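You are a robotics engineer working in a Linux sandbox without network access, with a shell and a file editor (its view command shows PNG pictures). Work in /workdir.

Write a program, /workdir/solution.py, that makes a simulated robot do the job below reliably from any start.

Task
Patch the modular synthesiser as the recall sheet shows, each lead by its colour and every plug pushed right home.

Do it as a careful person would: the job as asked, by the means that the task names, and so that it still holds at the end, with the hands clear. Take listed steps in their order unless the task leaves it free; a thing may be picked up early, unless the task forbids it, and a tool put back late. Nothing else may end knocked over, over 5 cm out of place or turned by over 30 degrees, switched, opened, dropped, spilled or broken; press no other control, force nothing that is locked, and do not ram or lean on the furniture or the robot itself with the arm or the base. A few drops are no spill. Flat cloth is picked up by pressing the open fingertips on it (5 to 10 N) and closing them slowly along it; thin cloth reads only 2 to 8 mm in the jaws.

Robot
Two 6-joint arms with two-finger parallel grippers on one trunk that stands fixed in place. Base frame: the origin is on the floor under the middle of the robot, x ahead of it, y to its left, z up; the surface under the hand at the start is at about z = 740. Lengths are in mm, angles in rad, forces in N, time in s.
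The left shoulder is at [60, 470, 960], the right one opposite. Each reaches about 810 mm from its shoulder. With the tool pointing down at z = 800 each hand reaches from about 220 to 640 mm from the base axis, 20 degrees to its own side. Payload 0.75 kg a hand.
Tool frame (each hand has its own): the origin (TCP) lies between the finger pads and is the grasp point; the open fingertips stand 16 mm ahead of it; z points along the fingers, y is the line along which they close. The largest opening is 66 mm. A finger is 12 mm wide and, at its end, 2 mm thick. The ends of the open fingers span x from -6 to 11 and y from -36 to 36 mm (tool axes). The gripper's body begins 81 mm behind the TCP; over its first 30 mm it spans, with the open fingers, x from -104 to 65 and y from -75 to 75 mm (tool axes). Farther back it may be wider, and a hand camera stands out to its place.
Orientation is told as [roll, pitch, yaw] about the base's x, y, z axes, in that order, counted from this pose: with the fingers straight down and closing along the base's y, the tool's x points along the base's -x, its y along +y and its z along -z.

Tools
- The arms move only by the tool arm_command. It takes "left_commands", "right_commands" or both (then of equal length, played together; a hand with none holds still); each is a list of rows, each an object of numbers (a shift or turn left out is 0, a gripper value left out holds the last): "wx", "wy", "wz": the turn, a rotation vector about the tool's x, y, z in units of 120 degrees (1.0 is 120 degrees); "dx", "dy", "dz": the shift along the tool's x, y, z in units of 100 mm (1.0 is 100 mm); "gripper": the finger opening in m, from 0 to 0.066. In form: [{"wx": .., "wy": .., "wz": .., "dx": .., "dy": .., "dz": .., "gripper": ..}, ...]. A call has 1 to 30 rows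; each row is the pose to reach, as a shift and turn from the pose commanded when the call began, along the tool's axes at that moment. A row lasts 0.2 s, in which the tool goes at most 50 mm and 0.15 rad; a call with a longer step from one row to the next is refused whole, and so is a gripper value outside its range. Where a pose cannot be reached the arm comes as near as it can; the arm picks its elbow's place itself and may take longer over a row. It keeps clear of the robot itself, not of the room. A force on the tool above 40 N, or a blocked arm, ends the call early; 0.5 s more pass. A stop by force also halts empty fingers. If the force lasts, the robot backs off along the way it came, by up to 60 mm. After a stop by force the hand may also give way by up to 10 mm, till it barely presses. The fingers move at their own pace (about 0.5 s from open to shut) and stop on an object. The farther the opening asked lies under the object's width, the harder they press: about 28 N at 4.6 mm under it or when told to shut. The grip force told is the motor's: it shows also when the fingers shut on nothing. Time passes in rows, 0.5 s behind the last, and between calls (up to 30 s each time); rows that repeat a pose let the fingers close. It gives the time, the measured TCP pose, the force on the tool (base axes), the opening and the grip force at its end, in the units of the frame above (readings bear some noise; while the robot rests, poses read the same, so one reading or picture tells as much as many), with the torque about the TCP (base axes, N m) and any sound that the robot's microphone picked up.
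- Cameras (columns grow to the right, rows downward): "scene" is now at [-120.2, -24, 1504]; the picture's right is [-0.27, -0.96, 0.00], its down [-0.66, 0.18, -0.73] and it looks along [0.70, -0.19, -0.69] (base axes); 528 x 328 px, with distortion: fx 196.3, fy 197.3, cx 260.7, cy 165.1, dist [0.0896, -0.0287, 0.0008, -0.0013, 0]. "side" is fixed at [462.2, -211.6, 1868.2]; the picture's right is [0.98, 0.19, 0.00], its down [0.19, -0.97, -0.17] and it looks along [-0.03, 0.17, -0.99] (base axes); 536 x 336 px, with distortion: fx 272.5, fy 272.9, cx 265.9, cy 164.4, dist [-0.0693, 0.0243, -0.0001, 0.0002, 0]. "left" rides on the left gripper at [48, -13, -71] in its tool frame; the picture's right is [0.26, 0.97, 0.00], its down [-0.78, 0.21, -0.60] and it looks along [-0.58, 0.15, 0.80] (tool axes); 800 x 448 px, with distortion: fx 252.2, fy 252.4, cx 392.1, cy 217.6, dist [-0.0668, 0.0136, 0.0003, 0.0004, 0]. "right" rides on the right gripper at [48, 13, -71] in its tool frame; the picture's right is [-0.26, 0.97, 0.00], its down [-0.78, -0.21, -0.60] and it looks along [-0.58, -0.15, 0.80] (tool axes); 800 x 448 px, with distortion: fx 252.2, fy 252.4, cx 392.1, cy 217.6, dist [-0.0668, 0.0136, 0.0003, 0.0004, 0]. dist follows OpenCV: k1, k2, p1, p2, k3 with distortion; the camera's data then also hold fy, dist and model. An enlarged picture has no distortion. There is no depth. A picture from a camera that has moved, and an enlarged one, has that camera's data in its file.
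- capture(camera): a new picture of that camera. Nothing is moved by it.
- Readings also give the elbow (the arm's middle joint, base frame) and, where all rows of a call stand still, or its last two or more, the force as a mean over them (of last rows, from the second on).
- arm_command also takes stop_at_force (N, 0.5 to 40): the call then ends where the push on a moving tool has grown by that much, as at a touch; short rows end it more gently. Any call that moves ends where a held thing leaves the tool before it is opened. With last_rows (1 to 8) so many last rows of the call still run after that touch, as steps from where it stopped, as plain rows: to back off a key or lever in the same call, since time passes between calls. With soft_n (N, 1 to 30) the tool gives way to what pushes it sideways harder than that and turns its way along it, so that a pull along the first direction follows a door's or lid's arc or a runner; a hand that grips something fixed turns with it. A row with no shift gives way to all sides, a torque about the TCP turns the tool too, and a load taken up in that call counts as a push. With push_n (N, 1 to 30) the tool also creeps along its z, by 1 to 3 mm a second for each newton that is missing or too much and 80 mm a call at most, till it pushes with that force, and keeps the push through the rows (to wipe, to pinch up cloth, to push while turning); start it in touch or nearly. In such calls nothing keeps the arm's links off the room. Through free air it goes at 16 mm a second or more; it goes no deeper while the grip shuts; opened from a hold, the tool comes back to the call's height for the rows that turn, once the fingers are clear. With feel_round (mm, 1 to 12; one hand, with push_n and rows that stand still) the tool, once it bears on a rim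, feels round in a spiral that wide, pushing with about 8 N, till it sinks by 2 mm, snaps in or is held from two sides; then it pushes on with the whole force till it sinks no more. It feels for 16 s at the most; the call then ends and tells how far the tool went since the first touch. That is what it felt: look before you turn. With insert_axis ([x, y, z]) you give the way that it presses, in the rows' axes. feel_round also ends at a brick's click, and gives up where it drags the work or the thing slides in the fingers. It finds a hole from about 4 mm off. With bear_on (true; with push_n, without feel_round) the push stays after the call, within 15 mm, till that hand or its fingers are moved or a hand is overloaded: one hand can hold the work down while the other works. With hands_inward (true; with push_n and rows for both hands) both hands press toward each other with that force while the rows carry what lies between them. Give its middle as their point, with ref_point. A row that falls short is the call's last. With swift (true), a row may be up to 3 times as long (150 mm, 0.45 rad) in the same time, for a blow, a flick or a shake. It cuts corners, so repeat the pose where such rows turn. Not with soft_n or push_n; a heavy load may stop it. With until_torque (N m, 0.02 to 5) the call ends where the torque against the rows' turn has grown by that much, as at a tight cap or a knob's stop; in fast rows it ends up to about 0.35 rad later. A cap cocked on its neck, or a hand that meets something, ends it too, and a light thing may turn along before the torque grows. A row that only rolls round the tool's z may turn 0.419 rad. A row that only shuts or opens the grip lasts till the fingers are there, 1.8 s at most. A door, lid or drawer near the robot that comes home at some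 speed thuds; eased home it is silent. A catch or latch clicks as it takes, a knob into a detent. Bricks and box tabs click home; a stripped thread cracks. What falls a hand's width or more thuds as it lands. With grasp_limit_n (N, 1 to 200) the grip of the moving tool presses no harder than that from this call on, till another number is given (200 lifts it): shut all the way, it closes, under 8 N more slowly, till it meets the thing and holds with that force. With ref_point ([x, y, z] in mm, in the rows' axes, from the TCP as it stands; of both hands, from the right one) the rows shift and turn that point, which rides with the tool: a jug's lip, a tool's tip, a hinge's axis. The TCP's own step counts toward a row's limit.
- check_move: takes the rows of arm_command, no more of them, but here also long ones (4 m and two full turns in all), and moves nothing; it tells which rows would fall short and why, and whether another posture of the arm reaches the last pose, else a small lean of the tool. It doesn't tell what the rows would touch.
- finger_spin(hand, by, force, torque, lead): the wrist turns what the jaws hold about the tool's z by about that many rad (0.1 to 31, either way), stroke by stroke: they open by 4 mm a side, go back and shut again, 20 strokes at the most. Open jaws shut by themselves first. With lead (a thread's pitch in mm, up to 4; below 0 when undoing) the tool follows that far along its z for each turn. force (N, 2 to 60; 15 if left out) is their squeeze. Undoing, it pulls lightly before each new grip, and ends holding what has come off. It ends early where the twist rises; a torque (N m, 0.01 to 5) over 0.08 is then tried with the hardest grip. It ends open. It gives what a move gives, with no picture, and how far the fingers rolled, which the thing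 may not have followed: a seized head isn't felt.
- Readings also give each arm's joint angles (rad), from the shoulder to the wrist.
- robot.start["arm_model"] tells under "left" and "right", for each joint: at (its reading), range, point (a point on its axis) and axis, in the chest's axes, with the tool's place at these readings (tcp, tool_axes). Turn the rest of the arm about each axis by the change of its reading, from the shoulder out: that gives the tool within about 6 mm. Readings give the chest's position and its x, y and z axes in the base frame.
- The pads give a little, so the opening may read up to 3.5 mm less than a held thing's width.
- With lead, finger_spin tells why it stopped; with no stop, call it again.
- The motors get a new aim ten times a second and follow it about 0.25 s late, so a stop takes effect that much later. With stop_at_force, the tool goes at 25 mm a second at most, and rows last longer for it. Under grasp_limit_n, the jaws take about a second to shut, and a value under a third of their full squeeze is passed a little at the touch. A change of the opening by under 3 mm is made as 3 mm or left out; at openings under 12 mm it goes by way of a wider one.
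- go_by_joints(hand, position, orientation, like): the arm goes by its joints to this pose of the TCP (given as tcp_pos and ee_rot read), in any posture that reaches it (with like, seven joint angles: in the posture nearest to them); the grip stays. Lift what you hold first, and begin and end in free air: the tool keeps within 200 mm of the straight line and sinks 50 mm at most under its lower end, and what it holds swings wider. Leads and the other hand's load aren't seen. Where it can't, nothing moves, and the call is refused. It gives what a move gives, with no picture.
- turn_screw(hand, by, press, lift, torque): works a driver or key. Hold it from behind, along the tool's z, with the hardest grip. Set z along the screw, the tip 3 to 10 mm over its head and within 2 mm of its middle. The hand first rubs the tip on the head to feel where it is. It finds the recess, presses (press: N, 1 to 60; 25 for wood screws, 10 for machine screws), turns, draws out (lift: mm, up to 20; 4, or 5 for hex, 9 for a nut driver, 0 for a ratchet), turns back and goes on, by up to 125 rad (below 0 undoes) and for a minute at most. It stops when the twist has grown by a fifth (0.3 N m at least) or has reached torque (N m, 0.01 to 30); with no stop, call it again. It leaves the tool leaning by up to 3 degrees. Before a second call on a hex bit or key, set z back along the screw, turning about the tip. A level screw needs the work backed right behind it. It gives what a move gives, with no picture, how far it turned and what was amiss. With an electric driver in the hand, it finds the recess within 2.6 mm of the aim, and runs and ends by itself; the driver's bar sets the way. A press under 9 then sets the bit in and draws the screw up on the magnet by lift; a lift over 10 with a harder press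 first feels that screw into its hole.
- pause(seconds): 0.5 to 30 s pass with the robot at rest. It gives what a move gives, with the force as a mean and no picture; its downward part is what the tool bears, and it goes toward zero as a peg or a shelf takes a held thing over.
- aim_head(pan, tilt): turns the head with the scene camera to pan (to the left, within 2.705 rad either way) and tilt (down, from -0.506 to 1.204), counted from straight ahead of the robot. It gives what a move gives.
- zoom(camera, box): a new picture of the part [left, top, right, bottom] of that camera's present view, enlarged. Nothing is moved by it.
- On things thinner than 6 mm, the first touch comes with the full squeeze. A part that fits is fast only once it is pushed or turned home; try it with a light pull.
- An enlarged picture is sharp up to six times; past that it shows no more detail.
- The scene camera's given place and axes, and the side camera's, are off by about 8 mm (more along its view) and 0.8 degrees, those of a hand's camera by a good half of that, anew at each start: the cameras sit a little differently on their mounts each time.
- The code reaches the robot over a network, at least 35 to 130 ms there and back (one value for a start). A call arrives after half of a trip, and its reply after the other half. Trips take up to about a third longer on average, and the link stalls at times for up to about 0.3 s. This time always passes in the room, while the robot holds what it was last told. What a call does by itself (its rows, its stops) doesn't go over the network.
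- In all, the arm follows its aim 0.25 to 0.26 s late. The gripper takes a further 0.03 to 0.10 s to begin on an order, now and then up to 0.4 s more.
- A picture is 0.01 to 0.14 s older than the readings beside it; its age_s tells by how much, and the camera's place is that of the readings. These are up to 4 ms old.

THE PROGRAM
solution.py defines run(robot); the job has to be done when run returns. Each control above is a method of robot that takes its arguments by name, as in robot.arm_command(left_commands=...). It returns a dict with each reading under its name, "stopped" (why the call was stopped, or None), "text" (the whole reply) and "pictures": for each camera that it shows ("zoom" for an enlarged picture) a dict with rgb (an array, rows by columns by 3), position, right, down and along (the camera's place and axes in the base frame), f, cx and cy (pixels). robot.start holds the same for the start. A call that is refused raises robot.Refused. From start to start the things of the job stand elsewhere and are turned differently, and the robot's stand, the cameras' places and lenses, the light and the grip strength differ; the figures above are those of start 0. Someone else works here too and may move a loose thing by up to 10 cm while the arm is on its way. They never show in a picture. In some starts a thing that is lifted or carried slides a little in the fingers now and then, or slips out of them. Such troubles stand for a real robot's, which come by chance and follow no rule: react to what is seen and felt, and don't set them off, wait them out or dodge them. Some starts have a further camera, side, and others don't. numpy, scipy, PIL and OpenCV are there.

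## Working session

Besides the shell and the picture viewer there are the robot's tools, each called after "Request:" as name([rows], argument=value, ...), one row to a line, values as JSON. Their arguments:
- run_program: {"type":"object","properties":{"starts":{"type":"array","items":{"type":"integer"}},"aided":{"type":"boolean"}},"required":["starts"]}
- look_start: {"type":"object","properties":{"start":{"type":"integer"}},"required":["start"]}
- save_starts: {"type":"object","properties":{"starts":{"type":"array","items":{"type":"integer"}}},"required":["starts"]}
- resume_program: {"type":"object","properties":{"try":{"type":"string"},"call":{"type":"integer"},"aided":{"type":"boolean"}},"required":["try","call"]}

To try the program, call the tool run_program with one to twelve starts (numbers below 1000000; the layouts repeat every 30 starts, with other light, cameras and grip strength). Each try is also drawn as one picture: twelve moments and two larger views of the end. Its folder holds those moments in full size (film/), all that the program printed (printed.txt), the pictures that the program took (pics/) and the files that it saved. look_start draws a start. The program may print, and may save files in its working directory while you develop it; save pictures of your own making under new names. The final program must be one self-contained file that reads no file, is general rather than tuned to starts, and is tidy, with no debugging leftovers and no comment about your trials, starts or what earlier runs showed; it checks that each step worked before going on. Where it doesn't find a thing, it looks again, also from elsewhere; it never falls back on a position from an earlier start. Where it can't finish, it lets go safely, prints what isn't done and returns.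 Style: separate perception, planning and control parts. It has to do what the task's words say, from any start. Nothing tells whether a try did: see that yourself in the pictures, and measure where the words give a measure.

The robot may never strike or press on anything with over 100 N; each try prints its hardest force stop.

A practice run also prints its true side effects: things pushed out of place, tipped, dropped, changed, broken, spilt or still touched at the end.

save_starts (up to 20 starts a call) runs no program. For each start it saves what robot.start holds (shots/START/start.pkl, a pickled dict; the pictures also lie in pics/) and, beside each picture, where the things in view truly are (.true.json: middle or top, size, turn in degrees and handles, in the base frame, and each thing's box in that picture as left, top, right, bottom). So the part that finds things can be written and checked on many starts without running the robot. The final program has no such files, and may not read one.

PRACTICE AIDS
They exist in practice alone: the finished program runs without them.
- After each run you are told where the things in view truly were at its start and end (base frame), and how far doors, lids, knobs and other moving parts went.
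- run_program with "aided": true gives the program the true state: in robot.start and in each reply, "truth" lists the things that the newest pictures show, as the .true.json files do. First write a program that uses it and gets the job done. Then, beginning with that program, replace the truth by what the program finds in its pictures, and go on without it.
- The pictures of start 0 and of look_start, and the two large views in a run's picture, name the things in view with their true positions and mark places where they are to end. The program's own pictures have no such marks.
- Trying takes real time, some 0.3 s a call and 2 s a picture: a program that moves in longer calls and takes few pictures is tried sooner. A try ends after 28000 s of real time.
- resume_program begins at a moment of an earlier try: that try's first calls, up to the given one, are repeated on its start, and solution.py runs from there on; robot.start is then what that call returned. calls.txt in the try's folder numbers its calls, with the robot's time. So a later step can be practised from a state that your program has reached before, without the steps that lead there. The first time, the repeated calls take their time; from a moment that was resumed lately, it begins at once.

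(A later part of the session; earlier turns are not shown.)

```bash
cd /workdir; wc -l src/*.py; cat dev/mk.sh; cat dev/dbg.py
```

```text
   125 src/a_head.py
    89 src/b_arm.py
    87 src/c_view.py
   247 src/d_panel.py
   285 src/e_plug.py
    59 src/f_sheet.py
   176 src/k_room.py
   267 src/l_plan.py
   223 src/m_rig.py
   225 src/n_job.py
   535 src/o_hands.py
   276 src/p_job.py
  2594 total
#!/bin/bash
cd /workdir; cat src/*.py dev/dbg.py ${1:+dev/$1.py} > solution.py; python3 -m py_compile solution.py && wc -l solution.py


import pickle, sys, traceback
np.set_printoptions(precision=1,suppress=True,linewidth=200)
LOG=[]; JOB=[None]; DEPTH=[0]
def now(): return JOB[0].rig.reply['t'] if JOB[0] else 0
def note(*a): print('  '*DEPTH[0]+' '.join(map(str,a)))
def _wrap(cls,name):
    f=getattr(cls,name)
    def g(self,*a,**k):
        JOB[0]=self; d=[x.side if isinstance(x,Hand) else x for x in a if isinstance(x,(Hand,str,int))]
        note(f'>{name}',self.lead,*d,f't={now():.0f} c={NC[0]}'); DEPTH[0]+=1
        try: return f(self,*a,**k)
        finally: DEPTH[0]-=1
    setattr(cls,name,g)
for _n in 'prepare take_stock pick hoist lift hang take hand_over insert patch_lead unplug lay_down draw_out reseat inspect recover'.split():
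    if hasattr(Patcher,_n): _wrap(Patcher,_n)
NC=[0]; CALLS=[]; _call=Rig.call
def _c(self,name,**k):
    NC[0]+=1; before={h.side:(h.aim,h.joints) for h in self.hands.values()}; r=_call(self,name,**k); CALLS.append((NC[0],name,k,r['text'],before))
    for l in r['text'].split('\n'):
        if 'heard' in l and 'snap' not in l: note('HEARD',l)
        if 'out of reach' in l: note('STOPPED',NC[0],l[:5],l[l.find('(row'):][:120])
    if r.get('stopped'): note('STOPPED',r['stopped'][:90])
    return r
Rig.call=_c
_look=Rig.look
def _l(self,hand,*a,**k):
    v=_look(self,hand,*a,**k); v.n=len(LOG); fr=sys._getframe(1)
    LOG.append(dict(tag=fr.f_code.co_name,up=fr.f_back.f_code.co_name,t=now(),side=hand.side,tint=hand.tint,view={a:b for a,b in v.__dict__.items() if a!='rgb'},tool=hand.pose,truth=self.reply.get('truth'))); return v
Rig.look=_l
_find=find_plug
def find_plug(view,colour,guess,doubt):
    p,s=_find(view,colour,guess,doubt); LOG[view.n].update(colour=colour,guess=(guess.tip,guess.axis),doubt=doubt,plug=(p.tip,p.axis),share=s)
    if LOG[view.n]['tag']!='check_grip': note(f'fit#{view.n} {s:.2f}',p.at(45.)-guess.at(45.),f'{np.degrees(angle_between(p.axis,guess.axis)):.1f}')
    return p,s
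def stash(w): pickle.dump(dict(P=w.room.panel,S=w.room.sheet,patch=w.patch,err={h.side:h.model.errors for h in w.hands},tm={h.side:h.model.told_mount for h in w.hands},tint={h.side:h.tint for h in w.hands}),open('cal.pkl','wb'))
def snapshot(w,tag):
    for cam in ('side','scene'):
        try: v=View(next(iter(w.rig.robot.capture(camera=cam)['pictures'].values())))
        except Exception: continue
        p=np.r_[w.room.panel[:2,3],900.]; c=v.project(p); half=v.size*min(300*v.scale_at(p)/v.size[1],1)/2*1.5; half=np.minimum(half,v.size/2); c=np.clip(c,half,v.size-half)
        z=View(next(iter(w.rig.robot.zoom(camera=cam,box=[int(a) for a in np.r_[c-half,c+half]])['pictures'].values()))); NC[0]+=2
        LOG.append(dict(tag='snap',what=tag,t=now(),cam=cam,view={a:b for a,b in z.__dict__.items() if a!='rgb'},tint=1.0))
import base64, zlib
STATES={}
def _enc(o):
    if isinstance(o,np.random.Generator): return o
    if type(o).__name__ in ('Patcher','Rig','Hand','ArmModel','View','Room','Block','Stock','Plug','PanelFace'):
        return ('@',type(o).__name__,{k:_enc(v) for k,v in o.__dict__.items() if k not in ('robot','reply','rgb','planner','picker') and not (k=='hands' and isinstance(v,list))})
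    if type(o) is dict: return {k:_enc(v) for k,v in o.items()}
    if type(o) is list: return [_enc(v) for v in o]
    return o
def _dec(o):
    if type(o) is tuple and len(o)==3 and isinstance(o[0],str) and o[0]=='@':
        x=object.__new__(globals()[o[1]]); x.__dict__.update({k:_dec(v) for k,v in o[2].items()}); return x
    if type(o) is dict: return {k:_dec(v) for k,v in o.items()}
    if type(o) is list: return [_dec(v) for v in o]
    return o
def keep(w,tag): STATES[NC[0],tag]=zlib.compress(pickle.dumps((_enc(w),w.picker and w.picker.side,NC[0],tag,w.rig.reply['t'])),1)
SETBACKS=[0]; MOST=[14]; _print=print
def print(*a,**k):
    SETBACKS[0]+=a[:1]==('setback:',); _print(*a,**k)
def _keeper(name):
    f=getattr(Patcher,name)
    def g(self,*a,**k):
        keep(self,name)
        if SETBACKS[0]>MOST[0]: raise RuntimeError('too many setbacks')
        return f(self,*a,**k)
    setattr(Patcher,name,g)
for _n in ('advance','choose_lead','inspect'): _keeper(_n)
RESUME=None
def restore(robot):
    e,picker,NC[0],tag,t=pickle.loads(zlib.decompress(base64.b64decode(RESUME))); w=_dec(e)
    w.rig.robot=robot; w.rig.reply=dict(t=t,stopped=None); w.hands=list(w.rig.hands.values()); w.picker=w.rig.hands.get(picker); JOB[0]=w
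    for k,v in DEFAULTS().items(): w.__dict__.setdefault(k,v)
    w.rig.__dict__.setdefault('snaps',0); w.rig.__dict__.setdefault('caution',1)
    if 'head' not in w.rig.__dict__: w.rig.head=View(robot.capture(camera='scene')['pictures']['scene']); NC[0]+=1
    w.replan(); return w,tag
def DEFAULTS(): return dict(head_error=None,snagged=set(),loose=set(),failed_poses=collections.defaultdict(list),tried_entries=collections.defaultdict(list))
def job(w,tag):
    if tag=='advance': w.patch_lead()
    w.work(); w.free_hands(); print('END',now(),w.undone())
def run(robot):
    w,tag=restore(robot) if RESUME else (Patcher(robot),None); JOB[0]=w; t0=time.time()
    try: job(w,tag)
    except Exception as e:
        print('FAILED',now(),repr(e),[f'{f.name}:{f.lineno}' for f in traceback.extract_tb(e.__traceback__) if f.name!='g'][-6:])
    finally:
        if w.room.sheet is not None: stash(w); snapshot(w,'end')
        pickle.dump(STATES,open('states.pkl','wb'))
        pickle.dump(LOG,open('log.pkl','wb')); pickle.dump(CALLS,open('calls.pkl','wb')); print(' '*2400+'\n'+f'seated {len(w.room.seated)} t {now()} real {time.time()-t0:.0f}')
```

```bash
cd /workdir; cat src/o_hands.py
```

```text
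# --------------------------------------------------------------------------------------------------
# The job: handling plugs
# --------------------------------------------------------------------------------------------------

WHOLE_PLUG = np.array([0.0, PLUG_LENGTH])
STAND_OFF, OPENING = 100.0, 36.0
PIN_GAP, BARREL_GAP = 4.9, 12.5  # what the fingers read on a plug
PICK_SLANTS = {-90: 0.0, -75: 0.4, -105: 0.4, -60: 1.4, -48: 3.0, -120: 3.0, 90: 4.0, 70: 4.5, 51: 6.0}  # and their costs
IN_HOLE = 3.5  # a pin's tip that has sunk so deep is in the jack
MOST_ENTRIES = 8  # after so many tries a plug that does not snap home is left as deep as it goes
HOIST_Z = 1240.0  # from this height a whole lead hangs clear of the desk
SWING_PERIOD, SWING_DECAY = 1.25, 15.0  # of a hanging lead, in s
CALM = round(SWING_PERIOD / ROW_TIME)  # moves that ease over so many rows leave a hanging lead at rest


class Handler(Workplace):
    """The steps that get a plug from the desk into a jack."""

    def __init__(self, robot):
        super().__init__(robot)
        self.tried_entries, self.failed_poses = collections.defaultdict(list), collections.defaultdict(list)
        self.loose = set()  # jacks whose plugs have not been heard to snap home

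    def choose(self, options, further_cost, what):
        choice = cheapest(options, further_cost)
        if choice is None:
            raise Setback(f"no posture was found to {what}")
        return choice

    def misgiving(self, hand, tool):
        """The cost of a pose for being like those in which the hand has failed with this lead."""
        gaps = (gap_between(tool, failed) for failed in self.failed_poses[hand.side, self.lead])
        return sum(1.5 * math.exp(-(shift / 200.0) ** 2 - (angle / 0.6) ** 2) for shift, angle in gaps)

    def glide(self, hand, target, speed=120.0, gap=None):
        if not self.rig.follow({hand: hand.line_to(target)}, speed, gap):
            raise Stopped(f"the {hand.side} hand was stopped ({self.rig.reply['stopped']})")

    def glide_with_lead(self, hand, target, speed=120.0):
        """Glides with a plug; a hand that holds the lead's other one rises or sinks with it, so that no loop forms."""
        paths, other = {hand: hand.line_to(target)}, self.other(hand)
        rise = min(target[2, 3] - hand.pose[2, 3], OVER_JACK - NEAR_JACK)
        if other.held is not None and (goal := other.model.posture(shifted(other.pose, rise * UP), 0.02)) is not None:
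            paths[other] = np.linspace(other.joints, goal, len(paths[hand]) + 1)[1:]
        if not self.rig.follow(paths, speed):
            raise Stopped(f"the {hand.side} hand was stopped ({self.rig.reply['stopped']})")

    def settle(self, hand, target, within=1.2):
        """Brings the hand to a pose close by, as exactly as its joints allow."""
        for _ in range(3):
            if not self.rig.ease(hand, [target]):
                raise Stopped(f"the {hand.side} hand was stopped ({self.rig.reply['stopped']})")
            if distance(hand.pose[:3, 3], target[:3, 3]) < within:
                break

    def see(self, hand, guess, doubt):
        plug, share = find_plug(self.rig.look(hand, guess.at(WHOLE_PLUG), 10.0 + 1.2 * doubt), self.lead, guess, doubt)
        if share < GOOD_FIT:
            raise Setback(f"the {self.lead} plug is not where the {hand.side} hand looked for it")
        return plug

    def see_still(self, hand, guess, doubt):
        """A hanging plug, once it has stopped swinging."""
        for _ in range(5):
            views = []
            for _ in range(3):
                time.sleep(SWING_PERIOD / 4)
                views.append(self.rig.look(hand, guess.at(WHOLE_PLUG), 10.0 + 1.2 * doubt))
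            plugs = [plug for plug, share in (find_plug(view, self.lead, guess, doubt) for view in views) if share > GOOD_FIT]
            if len(plugs) < 2:
                break
            places = np.array([plug.at(45.0) for plug in plugs])
            axis, swing = unit(sum(plug.axis for plug in plugs)), distance(places, places.mean(axis=0)).max()
            guess, doubt = Plug(places.mean(axis=0) - 45.0 * axis, axis), 12.0 + swing
            note(f"swing {swing:.1f}")
            if swing < 3.0:
                return guess
            self.rig.pause(float(np.clip(SWING_DECAY * math.log(swing / 2.2), 3.0, 30.0)))
        raise Setback(f"the {self.lead} plug was not seen to hang still")

    def way_in(self, hand, tool, opening):
        """The least gap as the open hand comes along its fingers to a pose; minus infinity if it can't."""
        postures = [hand.model.posture(backed(tool, length), 0.1) for length in (STAND_OFF, STAND_OFF / 2, 0.0)]
        if any(joints is None for joints in postures) or np.abs(np.diff(postures, axis=0)).max() > 0.9:
            return -np.inf
        bodies = [hand.balls(joints, opening) for joints in postures]
        return min(min(self.room.clearance(balls[2 * FINGER_END:]), apart(balls, self.room.plugs)) for balls in bodies)

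    def close_in(self, hand, plug, grip, hanging=False):
        """From its stand-off the open hand comes round a plug, corrected by sight, and grips it."""
        self.glide(hand, backed(realigned(hand.pose, grip, plug), 35.0))
        free = self.see(hand, plug, 4.0)
        self.settle(hand, realigned(hand.pose, grip, free), 2.5)
        plug = self.see(hand, free, 3.0)
        receded = (plug.at(45.0) - free.at(45.0)) @ unit(hand.pose[:3, 2] * [1, 1, 0])
        if hanging and receded > 3.0:  # the back of the hand pushes the cable, so it has to lean away from that
            grip = gripped(grip_spot(grip), grip_slant(grip) + min(1.0 + receded / 2.3, 7.0))
            note(f"receded {receded:.1f}")
            self.settle(hand, realigned(hand.pose, grip, free), 2.5)
            plug = self.see(hand, free, 4.0)
        elif distance((target := realigned(hand.pose, grip, plug))[:3, 3], hand.pose[:3, 3]) > 1.5:
            self.settle(hand, target)
        self.shut_on(hand, plug, grip)

    def shut_on(self, hand, plug, grip, with_pin=True):
        """Shuts the fingers, and checks by their gap and by sight that they hold the plug as meant."""
        held, opening = plug.moved(inverse(hand.pose)), hand.gap
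        self.rig.grip(hand, 0.0)
        hand.held = Plug(held.tip * [1, 0, 1], unit(held.axis * [1, 0, 1]))
        try:
            self.check_grip(hand, 1.5, with_pin)
            if not grip_is(hand.held, grip) or abs(hand.gap - (PIN_GAP if by_pin(grip) else BARREL_GAP)) > 0.15 * hand.gap:
                raise Setback(f"the {hand.side} hand got a poor grip on the {self.lead} plug")
        except Setback:
            self.let_go(hand, opening)
            raise

    def check_grip(self, hand, doubt=0.3, with_pin=True):
        """Refines where the plug sits in the fingers, or finds it anew if it has slid; tells how well it shows."""
        if hand.gap < 2.0:
            hand.held = None
            raise Setback(f"the {hand.side} hand does not hold the {self.lead} plug")
        with_pin = with_pin and not pin_hidden(hand.held)
        view, best = self.rig.look(hand, hand.plug().at(WHOLE_PLUG), 16.0), (None, 0.0)
        LOG[-1].update(colour=self.lead, guess=(hand.plug().tip, hand.plug().axis))
        for shift, reaches in ((doubt, (3.0 * doubt, 1.5)), (4.0, (4.0, 3.0, 1.5)), (10.0, (10.0, 6.0, 3.0, 1.5))):
            plug, share = fit_plug(view, self.lead, hand.plug(), in_fingers(hand.pose, hand.held, shift, 0.025 * shift), reaches, with_pin)
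            best = (plug, share) if share > best[1] + 0.07 else best
            note(f"grip#{view.n} {hand.side} {shift} {share:.2f}") if shift == doubt or best[0] is plug else None
            if best[1] > 0.9:
                break
        if best[1] < 0.8 * GOOD_FIT:
            raise Setback(f"the {self.lead} plug does not show in the {hand.side} hand")
        hand.held = best[0].moved(inverse(hand.pose))
        LOG[-1].update(plug=(best[0].tip, best[0].axis), share=best[1])
        note(f"holds at {grip_spot(hand.held):.1f} slant {grip_slant(hand.held):.1f}", hand.held.at(grip_spot(hand.held))[1:], hand.gap)
        return best[1]

    def pick(self, hand, spots):
        """Grips a plug that lies on the desk; spots lists the choices as cost, plug and distance from its tip."""
        options = [(cost + strain(hand.model, joints) + (tool[2, 1] / 0.12) ** 2 + leaning, tool, grip, plug)
                   for cost, plug, spot in spots for slant, leaning in PICK_SLANTS.items() for grip in [desk_grip(spot, slant)]
                   for joints, tool in carries(hand.model, grip, plug, 5) if tool[2, 2] < 0 and abs(tool[2, 1]) < 0.3]
        tool, grip, plug = self.choose(options, lambda tool, *_: squeeze(self.way_in(hand, tool, 28.0), 3.0, 20.0)
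                                       + self.misgiving(hand, tool), f"pick up the {self.lead} lead")
        self.travel({hand: hand.model.posture(backed(tool, STAND_OFF))}, gap=22.0 if by_pin(grip) else 28.0)
        plug = self.see(hand, plug, 10.0)
        self.glide(hand, backed(realigned(hand.pose, grip, plug), 35.0))
        plug = self.see(hand, plug, 4.0)
        self.settle(hand, shifted(realigned(hand.pose, grip, plug), 9.0 * UP), 2.0)
        plug = self.see(hand, plug, 3.0)
        target = realigned(hand.pose, grip, plug)
        self.settle(hand, shifted(target, 0.5 * UP), 1.6)
        note("down", hand.pose[:3, 3] - target[:3, 3], hand.force)
        self.shut_on(hand, plug, grip)

    def raise_plug(self, hand, rise):
        self.glide(hand, shifted(hand.pose, rise * UP))
        self.check_grip(hand)

    def hoist_path(self, hand, anchor, lean):
        """Postures that take the hand up from a point on the desk, leaning toward its shoulder: so the arm pulls hardest."""
        azimuth, heights = bearing(hand.model, anchor), np.linspace(max(hand.pose[2, 3], 900.0), HOIST_Z, 24) - anchor[2]
        for tilt in deg([30, 40, 50, 60, 20, 70]):
            path = [hand.model.posture(pose(tool_axes(azimuth, tilt, 0.0), place), 0.05)
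                    for place in anchor + np.outer(heights, UP - math.tan(lean) * heading(azimuth))]
            if all(joints is not None and self.clearance({hand: joints}) > 10.0 for joints in path):
                note("hoist", round(np.degrees(lean)), round(np.degrees(tilt)))
                return [*np.linspace(hand.joints, path[0], 8)[1:-1], *path]
        return None

    def hoist(self, hand):
        """Draws a lead whose cable is pinched under the synthesiser out in one steady pull."""
        anchor = self.room.foot_of_case(hand.plug())
        note("anchor", anchor)
        for lean in deg([13, 20, 27]):
            if path := self.hoist_path(hand, anchor, lean):
                went_on = self.rig.follow({hand: path}, 70.0)
                note("hoisted", went_on, hand.pose[:3, 3], hand.force, hand.gap)
                if hand.gap < 2.0:
                    break
                if went_on and not hand.held_back():
                    return
        raise Stopped(f"the {self.lead} lead did not come out from under the synthesiser")

    def carry(self, hand, joints, speed=160.0):
        """Travels so gently that a dangling lead does not swing."""
        self.travel({hand: joints}, speed, easing=CALM)

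    def hold_up(self, hand, places, speed=160.0):
        """Carries a held plug to the best of some places, with its cable leaving it downward if the arm allows."""
        axes = [-UP] + [unit(heading(deg(azimuth)) - UP * slope) for azimuth in range(0, 360, 30) for slope in (2.5, 1.0, 0.3, -0.2)]
        options = [(cost + strain(hand.model, joints) + 1.0 * (1 + axis[2]) + 0.15 * distance(joints, hand.joints)
                    + wrong_side(hand.model, tool, hand.held), joints, tool)
                   for place, cost in places for axis in axes
                   for joints, tool in carries(hand.model, hand.held, Plug(place - PLUG_LENGTH * axis, axis), 20)]
        joints, _ = self.choose(options, lambda joints, tool: squeeze(self.clearance({hand: joints}), 20.0, 50.0)
                                + squeeze(min(self.cable_gaps({hand: joints})), 18.0, 40.0) + self.misgiving(hand, tool)
                                + winding(hand.model, hand.held, hand.joints, joints, [None] * 10), "hold the lead up")
        self.carry(hand, joints, speed)

    def lift(self, hand):
        """Raises a lead over the place where it lay, slowly while its other plug leaves the ground."""
        x, y, _ = hand.plug().at(PLUG_LENGTH)
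        for z, speed in ((1060.0, 160.0), (1190.0, 35.0), (1300.0, 160.0)):
            self.hold_up(hand, [(np.array([min(x - 30.0, 480.0), np.clip(y, -520.0, 520.0), z]), 0.0)], speed)
            if hand.held_back():
                raise Stopped(f"something holds the {self.lead} lead back")

    def hang(self, hand):
        """Lets the lead's other plug hang where the other hand can take it."""
        places = [(np.array([x, -hand.model.sign * y, z]), (1410.0 - z) / 60)
                  for x, y in self.rng.uniform([265.0, 30.0], [315.0, 80.0], (3, 2)) for z in (1340.0, 1380.0, 1410.0)]
        self.hold_up(hand, places)

    def take(self, hand, jack):
        """Takes the plug that hangs from the other hand, facing about as it will at the jack so as not to twist the cable."""
        def choose_tool(plug):
            holder = self.other(hand).balls()
            options = [(strain(hand.model, joints) + 0.1 * distance(joints, hand.joints) + self.misgiving(hand, tool)
                        + 0.8 * angle_between(tool[:3, 2], facing) ** 2, tool)
                       for joints, tool in carries(hand.model, PUSH_GRIP, plug, 10)]
            return self.choose(options, lambda tool: squeeze(self.way_in(hand, tool, OPENING), 5.0, 40.0) + squeeze(
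                apart(hand.balls(hand.model.posture(tool)), holder), 5.0, 40.0), f"take the {self.lead} plug")[0]

        expected, facing = hanging_plug(self.other(hand).plug()), self.choose_entry(hand, jack, PUSH_GRIP)[:3, 2]
        self.travel({hand: hand.model.posture(backed(choose_tool(expected), STAND_OFF))}, gap=OPENING)
        plug = self.see_still(hand, expected, 45.0)
        note("hangs", plug.at(45.0), plug.axis, plug.at(45.0) - expected.at(45.0))
        tool = backed(choose_tool(plug), STAND_OFF - 20.0)
        if gap_between(tool, hand.pose)[1] > 0.3 or distance(tool[:3, 3], hand.pose[:3, 3]) > 45.0:
            self.travel({hand: hand.model.posture(tool)})
            plug = self.see(hand, plug, 8.0)
        self.close_in(hand, plug, PUSH_GRIP, hanging=True)

    def hand_over(self, giver, grips):
        """Passes a plug to the other hand; the lead's other plug hangs free, or is seated."""
        taker, seated, options = self.other(giver), self.seated_end(), []
        onward = self.onward_posture(taker, grips[0], self.room.jacks_of(self.lead))
        self.rest(taker)
        for _ in range(260):
            axis = unit(self.rng.normal(size=3) + [-0.8, 0.0, 0.0])
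            if seated is None:
< truncated lines 244-273 >

        give, tool, grip = self.choose(options, crush, f"pass the {self.lead} plug on")
        note("handover", giver.plug(give).at(45.0), giver.plug(give).axis)
        self.carry(giver, give)
        self.check_grip(giver)
        self.travel({taker: taker.model.posture(backed(tool, STAND_OFF))}, gap=OPENING)
        self.close_in(taker, self.see(taker, giver.plug(), 5.0), grip)
        self.let_go(giver)
        self.check_grip(taker)
        self.rest(giver)

    def let_go(self, hand, opening=OPENING, length=60.0):
        """Opens the fingers, and draws them back as far as there is room."""
        self.rig.grip(hand, opening, rows=1)
        hand.held = None
        least = min(self.clearance({hand: hand.joints}) - 3.0, 3.0)
        for goal in (backed(hand.pose, share * length) for share in (1.0, 0.7, 0.4)):
            if (path := hand.model.line(hand.joints, goal)) and self.clearance({hand: path[-1]}) > least:
                if not self.move({hand: path}):
                    self.glide(hand, goal)
                break

    def lay_down(self, hand):
        """Lowers a lead that dangles from the hand onto the desk beside the synthesiser."""
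        y = np.clip(self.room.panel[1, 3] - hand.model.sign * 330.0, -520.0, 420.0)
        for x, z in ((480.0, 1200.0), (430.0, 1000.0), (360.0, 860.0), (340.0, 790.0)):
            postures = [hand.model.posture(pose(tool_axes(0.0, tilt, 0.0), [x, y, z])) for tilt in (0.0, 0.4, 0.8, 1.2)]
            options = [(number, joints) for number, joints in enumerate(postures) if joints is not None]
            self.carry(hand, *self.choose(options, lambda joints: squeeze(self.clearance({hand: joints}), 5.0, 10.0),
                                          "lay the lead down"))

    def onward_posture(self, hand, held, taken):
        """Where a hand would next bring a plug over the panel, once these jacks of the lead are taken; None if it would not."""
        jacks = set(self.patch[self.lead]).difference(taken)
        if len(jacks) == 1 and fit_to_push(held) and any(entries(hand.model, self.room, *jacks, held)):
            return hand.model.posture(raised(self.choose_entry(hand, *jacks, held), OVER_JACK))
        return None

    def wait_posture(self, hand, inserter, jack, home):
        """Where a hand keeps its plug, with the cable nearly straight, as the other brings the lead's other plug over a jack."""
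        above, seated = inserter.model.posture(raised(home, OVER_JACK)), self.room.plug_in(jack)
        coming = [inserter.plug(joints) for joints in np.linspace(inserter.joints, above, 10)]
        bodies = [inserter.balls(inserter.model.posture(tool)) for tool in (raised(home, OVER_JACK), withdrawn(home), home)]
        options, onward, sink = [], self.onward_posture(hand, hand.held, [jack]), (NEAR_JACK - OVER_JACK) * UP
        for _ in range(600):
            way = unit(self.rng.uniform([-0.5, -1.0, 0.15], [0.7, 1.0, 1.0]))
            axis = unit(self.rng.random() * hand.plug().axis - self.rng.random() * way + 0.3 * self.rng.normal(size=3))
            end = seated.at(PLUG_LENGTH) + self.rng.uniform(240.0, 320.0) * way
            plug = Plug(end - PLUG_LENGTH * axis, axis)
            cost = (squeeze(slack(plug, seated), 10.0, 40.0) + (looseness(Plug(plug.tip - sink, axis), coming[-1]) / 25.0) ** 2
                    + (min((end - seated.tip) @ unit(home[:3, 2] * [1, 1, 0]) - 40.0, 0.0) / 60.0) ** 2
                    + 0.5 * (1.0 + axis @ unit(end - seated.at(PLUG_LENGTH + 100.0))))
            if cost < 3.0:
                options += [(cost + max(strain(hand.model, low), strain(hand.model, high)) + 0.3 * distance(high, hand.joints), high, low)
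                            for low, tool in carries(hand.model, hand.held, plug, 20)
                            if (high := hand.model.posture(shifted(tool, -sink))) is not None]

        def crush(high, low):
            stages = list(zip((high, low, low), (coming[-1], seated, seated), bodies))
            gap = min(min(self.room.clearance(hand.balls(joints)), apart(hand.balls(joints), body)) for joints, _, body in stages)
            cable = min(apart(cable_balls(hand.plug(joints), plug)[2:-4], np.vstack([hand.balls(joints), body]))
                        for joints, plug, body in stages)
            going = [hand.plug(joints) for joints in np.linspace(hand.joints, high, 10)]
            return (squeeze(gap, 20.0, 70.0) + 20 * squeeze(cable, -100.0, 15.0)
                    + winding(inserter.model, inserter.held, inserter.joints, above, going)
                    + winding(hand.model, hand.held, hand.joints, high, coming)
                    + winding(hand.model, hand.held, low, low if onward is None else onward, [seated] * 14))

        return self.choose(options, crush, "hold the lead's other end")[0]

    def choose_entry(self, hand, jack, held):
        """The tool pose in which the hand holds a plug seated in this jack."""
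        def wound(tool):
            goal = hand.model.posture(raised(tool, OVER_JACK))
            start = hand.joints if held is hand.held else goal
            return sum(winding(hand.model, held, start, goal, [mate] * 14) + draping(tool, mate)
                       for mate in map(self.room.plug_in, set(self.room.jacks_of(self.lead)) - {jack}))

        others = self.room.seated_balls(set(self.room.seated) - {jack})
        options = [(cost + crowding(apart(balls, others)) + brushing(apart(balls, self.room.cables))
                    + sum(angle_between(tool[:3, 2], tried) < 0.3 for tried in self.tried_entries[hand.side, jack]), tool)
                   for tool, cost, balls in entries(hand.model, self.room, jack, held)]
        return self.choose(options, wound, f"reach {JACK_NAMES[jack]}")[0]

    def see_jack(self, hand, jack):
        """The mouth of a jack, from its ring or, if a cable hides that, from the markings round it."""
        for _ in range(2):
            mouth, share = fit_jack(self.rig.look(hand, self.room.jack(jack)[None], 30.0), self.room.panel, jack)
            note(f"jack {share:.2f}", mouth - self.room.jack(jack))
            if share > 0.4 and distance(mouth, self.room.jack(jack)) < 8.0:
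                return mouth
            if (panel := self.check_panel(hand, 6.0)) is not None:
                return apply(panel, JACKS[jack])
            self.glide(hand, shifted(hand.pose, 12.0 * UP))
        raise Setback(f"{JACK_NAMES[jack]} does not show where it should")

    def insert(self, hand, jack):
        """Pushes the held plug home in a jack; the lead's other plug is seated, or in the other hand."""
        home = self.choose_entry(hand, jack, hand.held)
        note("azimuth", round(np.degrees(np.arctan2(home[1, 2], home[0, 2]))), hand.model.posture(home))
        other, goals = self.other(hand), {hand: hand.model.posture(raised(home, OVER_JACK))}
        if other.held is None:
            self.rest(other)
        else:
            goals[other] = self.wait_posture(other, hand, jack, home)
        self.travel(goals, 160.0)
        for holder in goals:
            self.check_grip(holder)
        self.check_panel(hand)
        if not fit_to_push(hand.held):
            raise Setback(f"the {self.lead} plug has slid in the fingers")
        self.tried_entries[hand.side, jack].append(home[:3, 2])
        try:
            self.glide_with_lead(hand, realigned(home, hand.held, Plug(self.room.jack(jack) + NEAR_JACK * UP, UP)))
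            mouth = self.see_jack(hand, jack)
            self.check_grip(hand, with_pin=False)
            if self.tries(jack) > 1:
                self.sidestep(hand, mouth, self.tries(jack))
            self.find_hole(hand, mouth)
            snapped = self.press(hand, mouth)
            if not snapped and (self.tries(jack) < MOST_ENTRIES or hand.plug().tip[2] > mouth[2] - PIN_LENGTH / 2):
                raise Setback(f"the {self.lead} plug did not go home in {JACK_NAMES[jack]}")
        except Setback:
            if hand.held is not None:
                self.draw_out(hand, jack)
            raise
        self.note_seated(jack, snapped)
        self.withdraw(hand)

    def tries(self, jack):
        return sum(len(self.tried_entries[side, jack]) for side in SIDES)

    def sidestep(self, hand, mouth, number):
        """Brings the pin down beside its jack: a cable that leans on the pin gets caught under the barrel, so change sides."""
        for angle in 2.4 * (number + np.arange(5)):
            stops = [realigned(hand.pose, hand.held, Plug(mouth + aside * heading(angle) + height * UP, UP))
                     for aside, height in ((0.0, 45.0), (14.0, 45.0), (14.0, 4.0), (0.0, 4.0))]
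            if apart(hand.balls(hand.line_to(stops[2])[-1]), self.room.plugs) > 2.0:
                note("sidestep", heading(angle))
                self.rig.ease(hand, stops)
                return

    def note_seated(self, jack, snapped):
        self.room.set_seated(jack, self.lead)
        self.loose = self.loose - {jack} if snapped else self.loose | {jack}

    def withdraw(self, hand):
        """Eases off a plug in a jack, lets go of it, and leaves the panel straight upward."""
        if hand.held is not None:
            self.rig.bear(hand, -UP, 1, 12)
        goal = withdrawn(hand.pose)
        self.let_go(hand, 24.0, 45.0)
        self.move({hand: hand.line_to(goal)})

    def slip_out(self, hand, azimuth):
        """Draws the hand out of a cable's loop toward an azimuth, with its trailing side tipped down."""
        way = heading(azimuth)
        for dip, length, rise in itertools.product(deg([45, 25, 0]), (150.0, 100.0), (20.0, 60.0)):
            goal = pose(turn(dip * np.cross(way, UP)) @ hand.pose[:3, :3], hand.pose[:3, 3] + length * way + rise * UP)
            least = min(self.clearance({hand: hand.joints}) - 2.0, 4.0)
            if (path := hand.model.line(hand.joints, goal)) and min(self.clearance({hand: joints}) for joints in path) > least:
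                note("slip", round(np.degrees(azimuth)), round(np.degrees(dip)), length, rise)
                self.move({hand: path})
                return
        raise Setback(f"the {hand.side} hand has no room to slip out")

    def grasp_seated(self, hand, jack):
        """Takes hold of the plug that stands in a jack."""
        home = self.choose_entry(hand, jack, PUSH_GRIP)
        self.rest(self.other(hand))
        self.travel({hand: hand.model.posture(withdrawn(home))}, gap=24.0)
        self.check_panel(hand)
        try:
            self.glide(hand, backed(home, 45.0))
            plug = self.see_standing(hand, self.lead, self.room.jack(jack))
            if plug is None:
                self.check_panel(hand, 3.0)
                if self.looks_empty(hand, jack):
                    self.room.set_seated(jack, None)
                raise Setback(f"the {self.lead} plug does not show in {JACK_NAMES[jack]}")
            self.settle(hand, realigned(home, PUSH_GRIP, Plug(plug.at(BARREL_SPOT) - BARREL_SPOT * UP, UP)))
            self.shut_on(hand, plug, PUSH_GRIP, False)
        except Setback:
            self.tried_entries[hand.side, jack].append(home[:3, 2])
            self.withdraw(hand)
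            raise

    def looks_empty(self, hand, jack):
        mouth, share = fit_jack(self.rig.look(hand, self.room.jack(jack)[None], 30.0), self.room.panel, jack)
        note(f"empty? {share:.2f}", mouth - self.room.jack(jack))
        return share > 0.5 and distance(mouth, self.room.jack(jack)) < 6.0

    def see_standing(self, hand, colour, mouth):
        return standing_plug(self.rig.look(hand, mouth + np.outer([0.0, 70.0], UP), 12.0), colour, mouth)

    def unplug(self, hand, jack):
        """Pulls a plug; unless the lead's other one is seated, raises it till that hangs free."""
        self.grasp_seated(hand, jack)
        self.draw_out(hand, jack)
        self.check_grip(hand)
        if not self.seated_end():
            self.lift(hand)

    def reseat(self, hand, jack):
        """Pushes home a plug that stands proud in its jack."""
        self.grasp_seated(hand, jack)
        try:
            self.press(hand, self.room.jack(jack))
        finally:
            self.withdraw(hand)

    def find_hole(self, hand, mouth):
        """Probes lightly till the pin slips into the jack."""
        view_line, misses = unit((mouth - apply(hand.pose, hand.model.mount[:3, 3]))[:2]), []
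        for _ in range(8):
            hover = realigned(hand.pose, hand.held, Plug(mouth + next_probe(misses, view_line) + 2.5 * UP, UP))
            self.settle(hand, hover, 1.3)
            offset, tips = hand.offset(), []
            while len(tips) < 3 or tips[-1][2] < tips[-2][2] - 0.3:
                self.rig.ease(hand, [shifted(hover, (hand.pose[2, 3] - hover[2, 3] - 4.5) * UP)], 40.0, offset)
                tips.append(hand.plug().tip - mouth)
                note("probe", tips[-1], hand.force)
                if tips[-1][2] < -IN_HOLE:
                    return
            if tips[-1][2] < -IN_HOLE / 3:
                self.rig.bear(hand, -UP, 8, 6)
                note("deep probe", hand.plug().tip - mouth, hand.force)
                if (hand.plug().tip - mouth)[2] < -IN_HOLE:
                    return
            misses.append(tips[-1][:2])
            self.rig.ease(hand, [shifted(hand.pose, 5.0 * UP)], 40.0, offset)
        raise Setback(f"the {self.lead} plug does not find the hole")

    def press(self, hand, mouth):
        """Pushes the held plug down, harder and harder while it moves; tells whether it was heard to snap home."""
        snaps, proud = self.rig.snaps, np.inf
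        for force in (8, 14, 19, 24, 29, 30, 30, 30):
            went_on = self.rig.bear(hand, -UP, force)
            before, proud = proud, hand.plug().at(PIN_LENGTH)[2] - mouth[2]
            note(f"push {force} {proud:.1f}", hand.force, self.rig.snaps > snaps)
            stuck = (force > 10 and proud > (23.0 if force < 15 else 20.0)) or (force == 30 and before - proud < 0.7)
            if self.rig.snaps > snaps or not went_on or stuck or proud < -8.0:
                break
        return self.rig.snaps > snaps

    def draw_out(self, hand, jack):
        """Twists and pulls the held plug up out of its jack and raises it, or else leaves it there."""
        pulls = 0
        while hand.plug().tip[2] < PANEL_Z - 10.0 and pulls < 7:
            if not pulls:
                self.rig.bear(hand, -UP, 1, 12)
            pulls += 1
            self.rig.bear(hand, UP, min(2 + 6 * pulls, 30), 9, twist=0.08)
            note(f"pull {pulls}", hand.plug().tip[2] - PANEL_Z, hand.force)
        if pulls and (hand.plug().tip[2] < PANEL_Z - 10.0 or hand.gap < BARREL_GAP - 3.0):
            self.note_seated(jack, False)
            self.withdraw(hand)
            raise Setback(f"the {self.lead} plug was not drawn out of {JACK_NAMES[jack]}")
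        self.room.set_seated(jack, None)
        self.glide_with_lead(hand, shifted(hand.pose, (PANEL_Z + OVER_JACK - hand.plug().tip[2]) * UP), 60.0)
```

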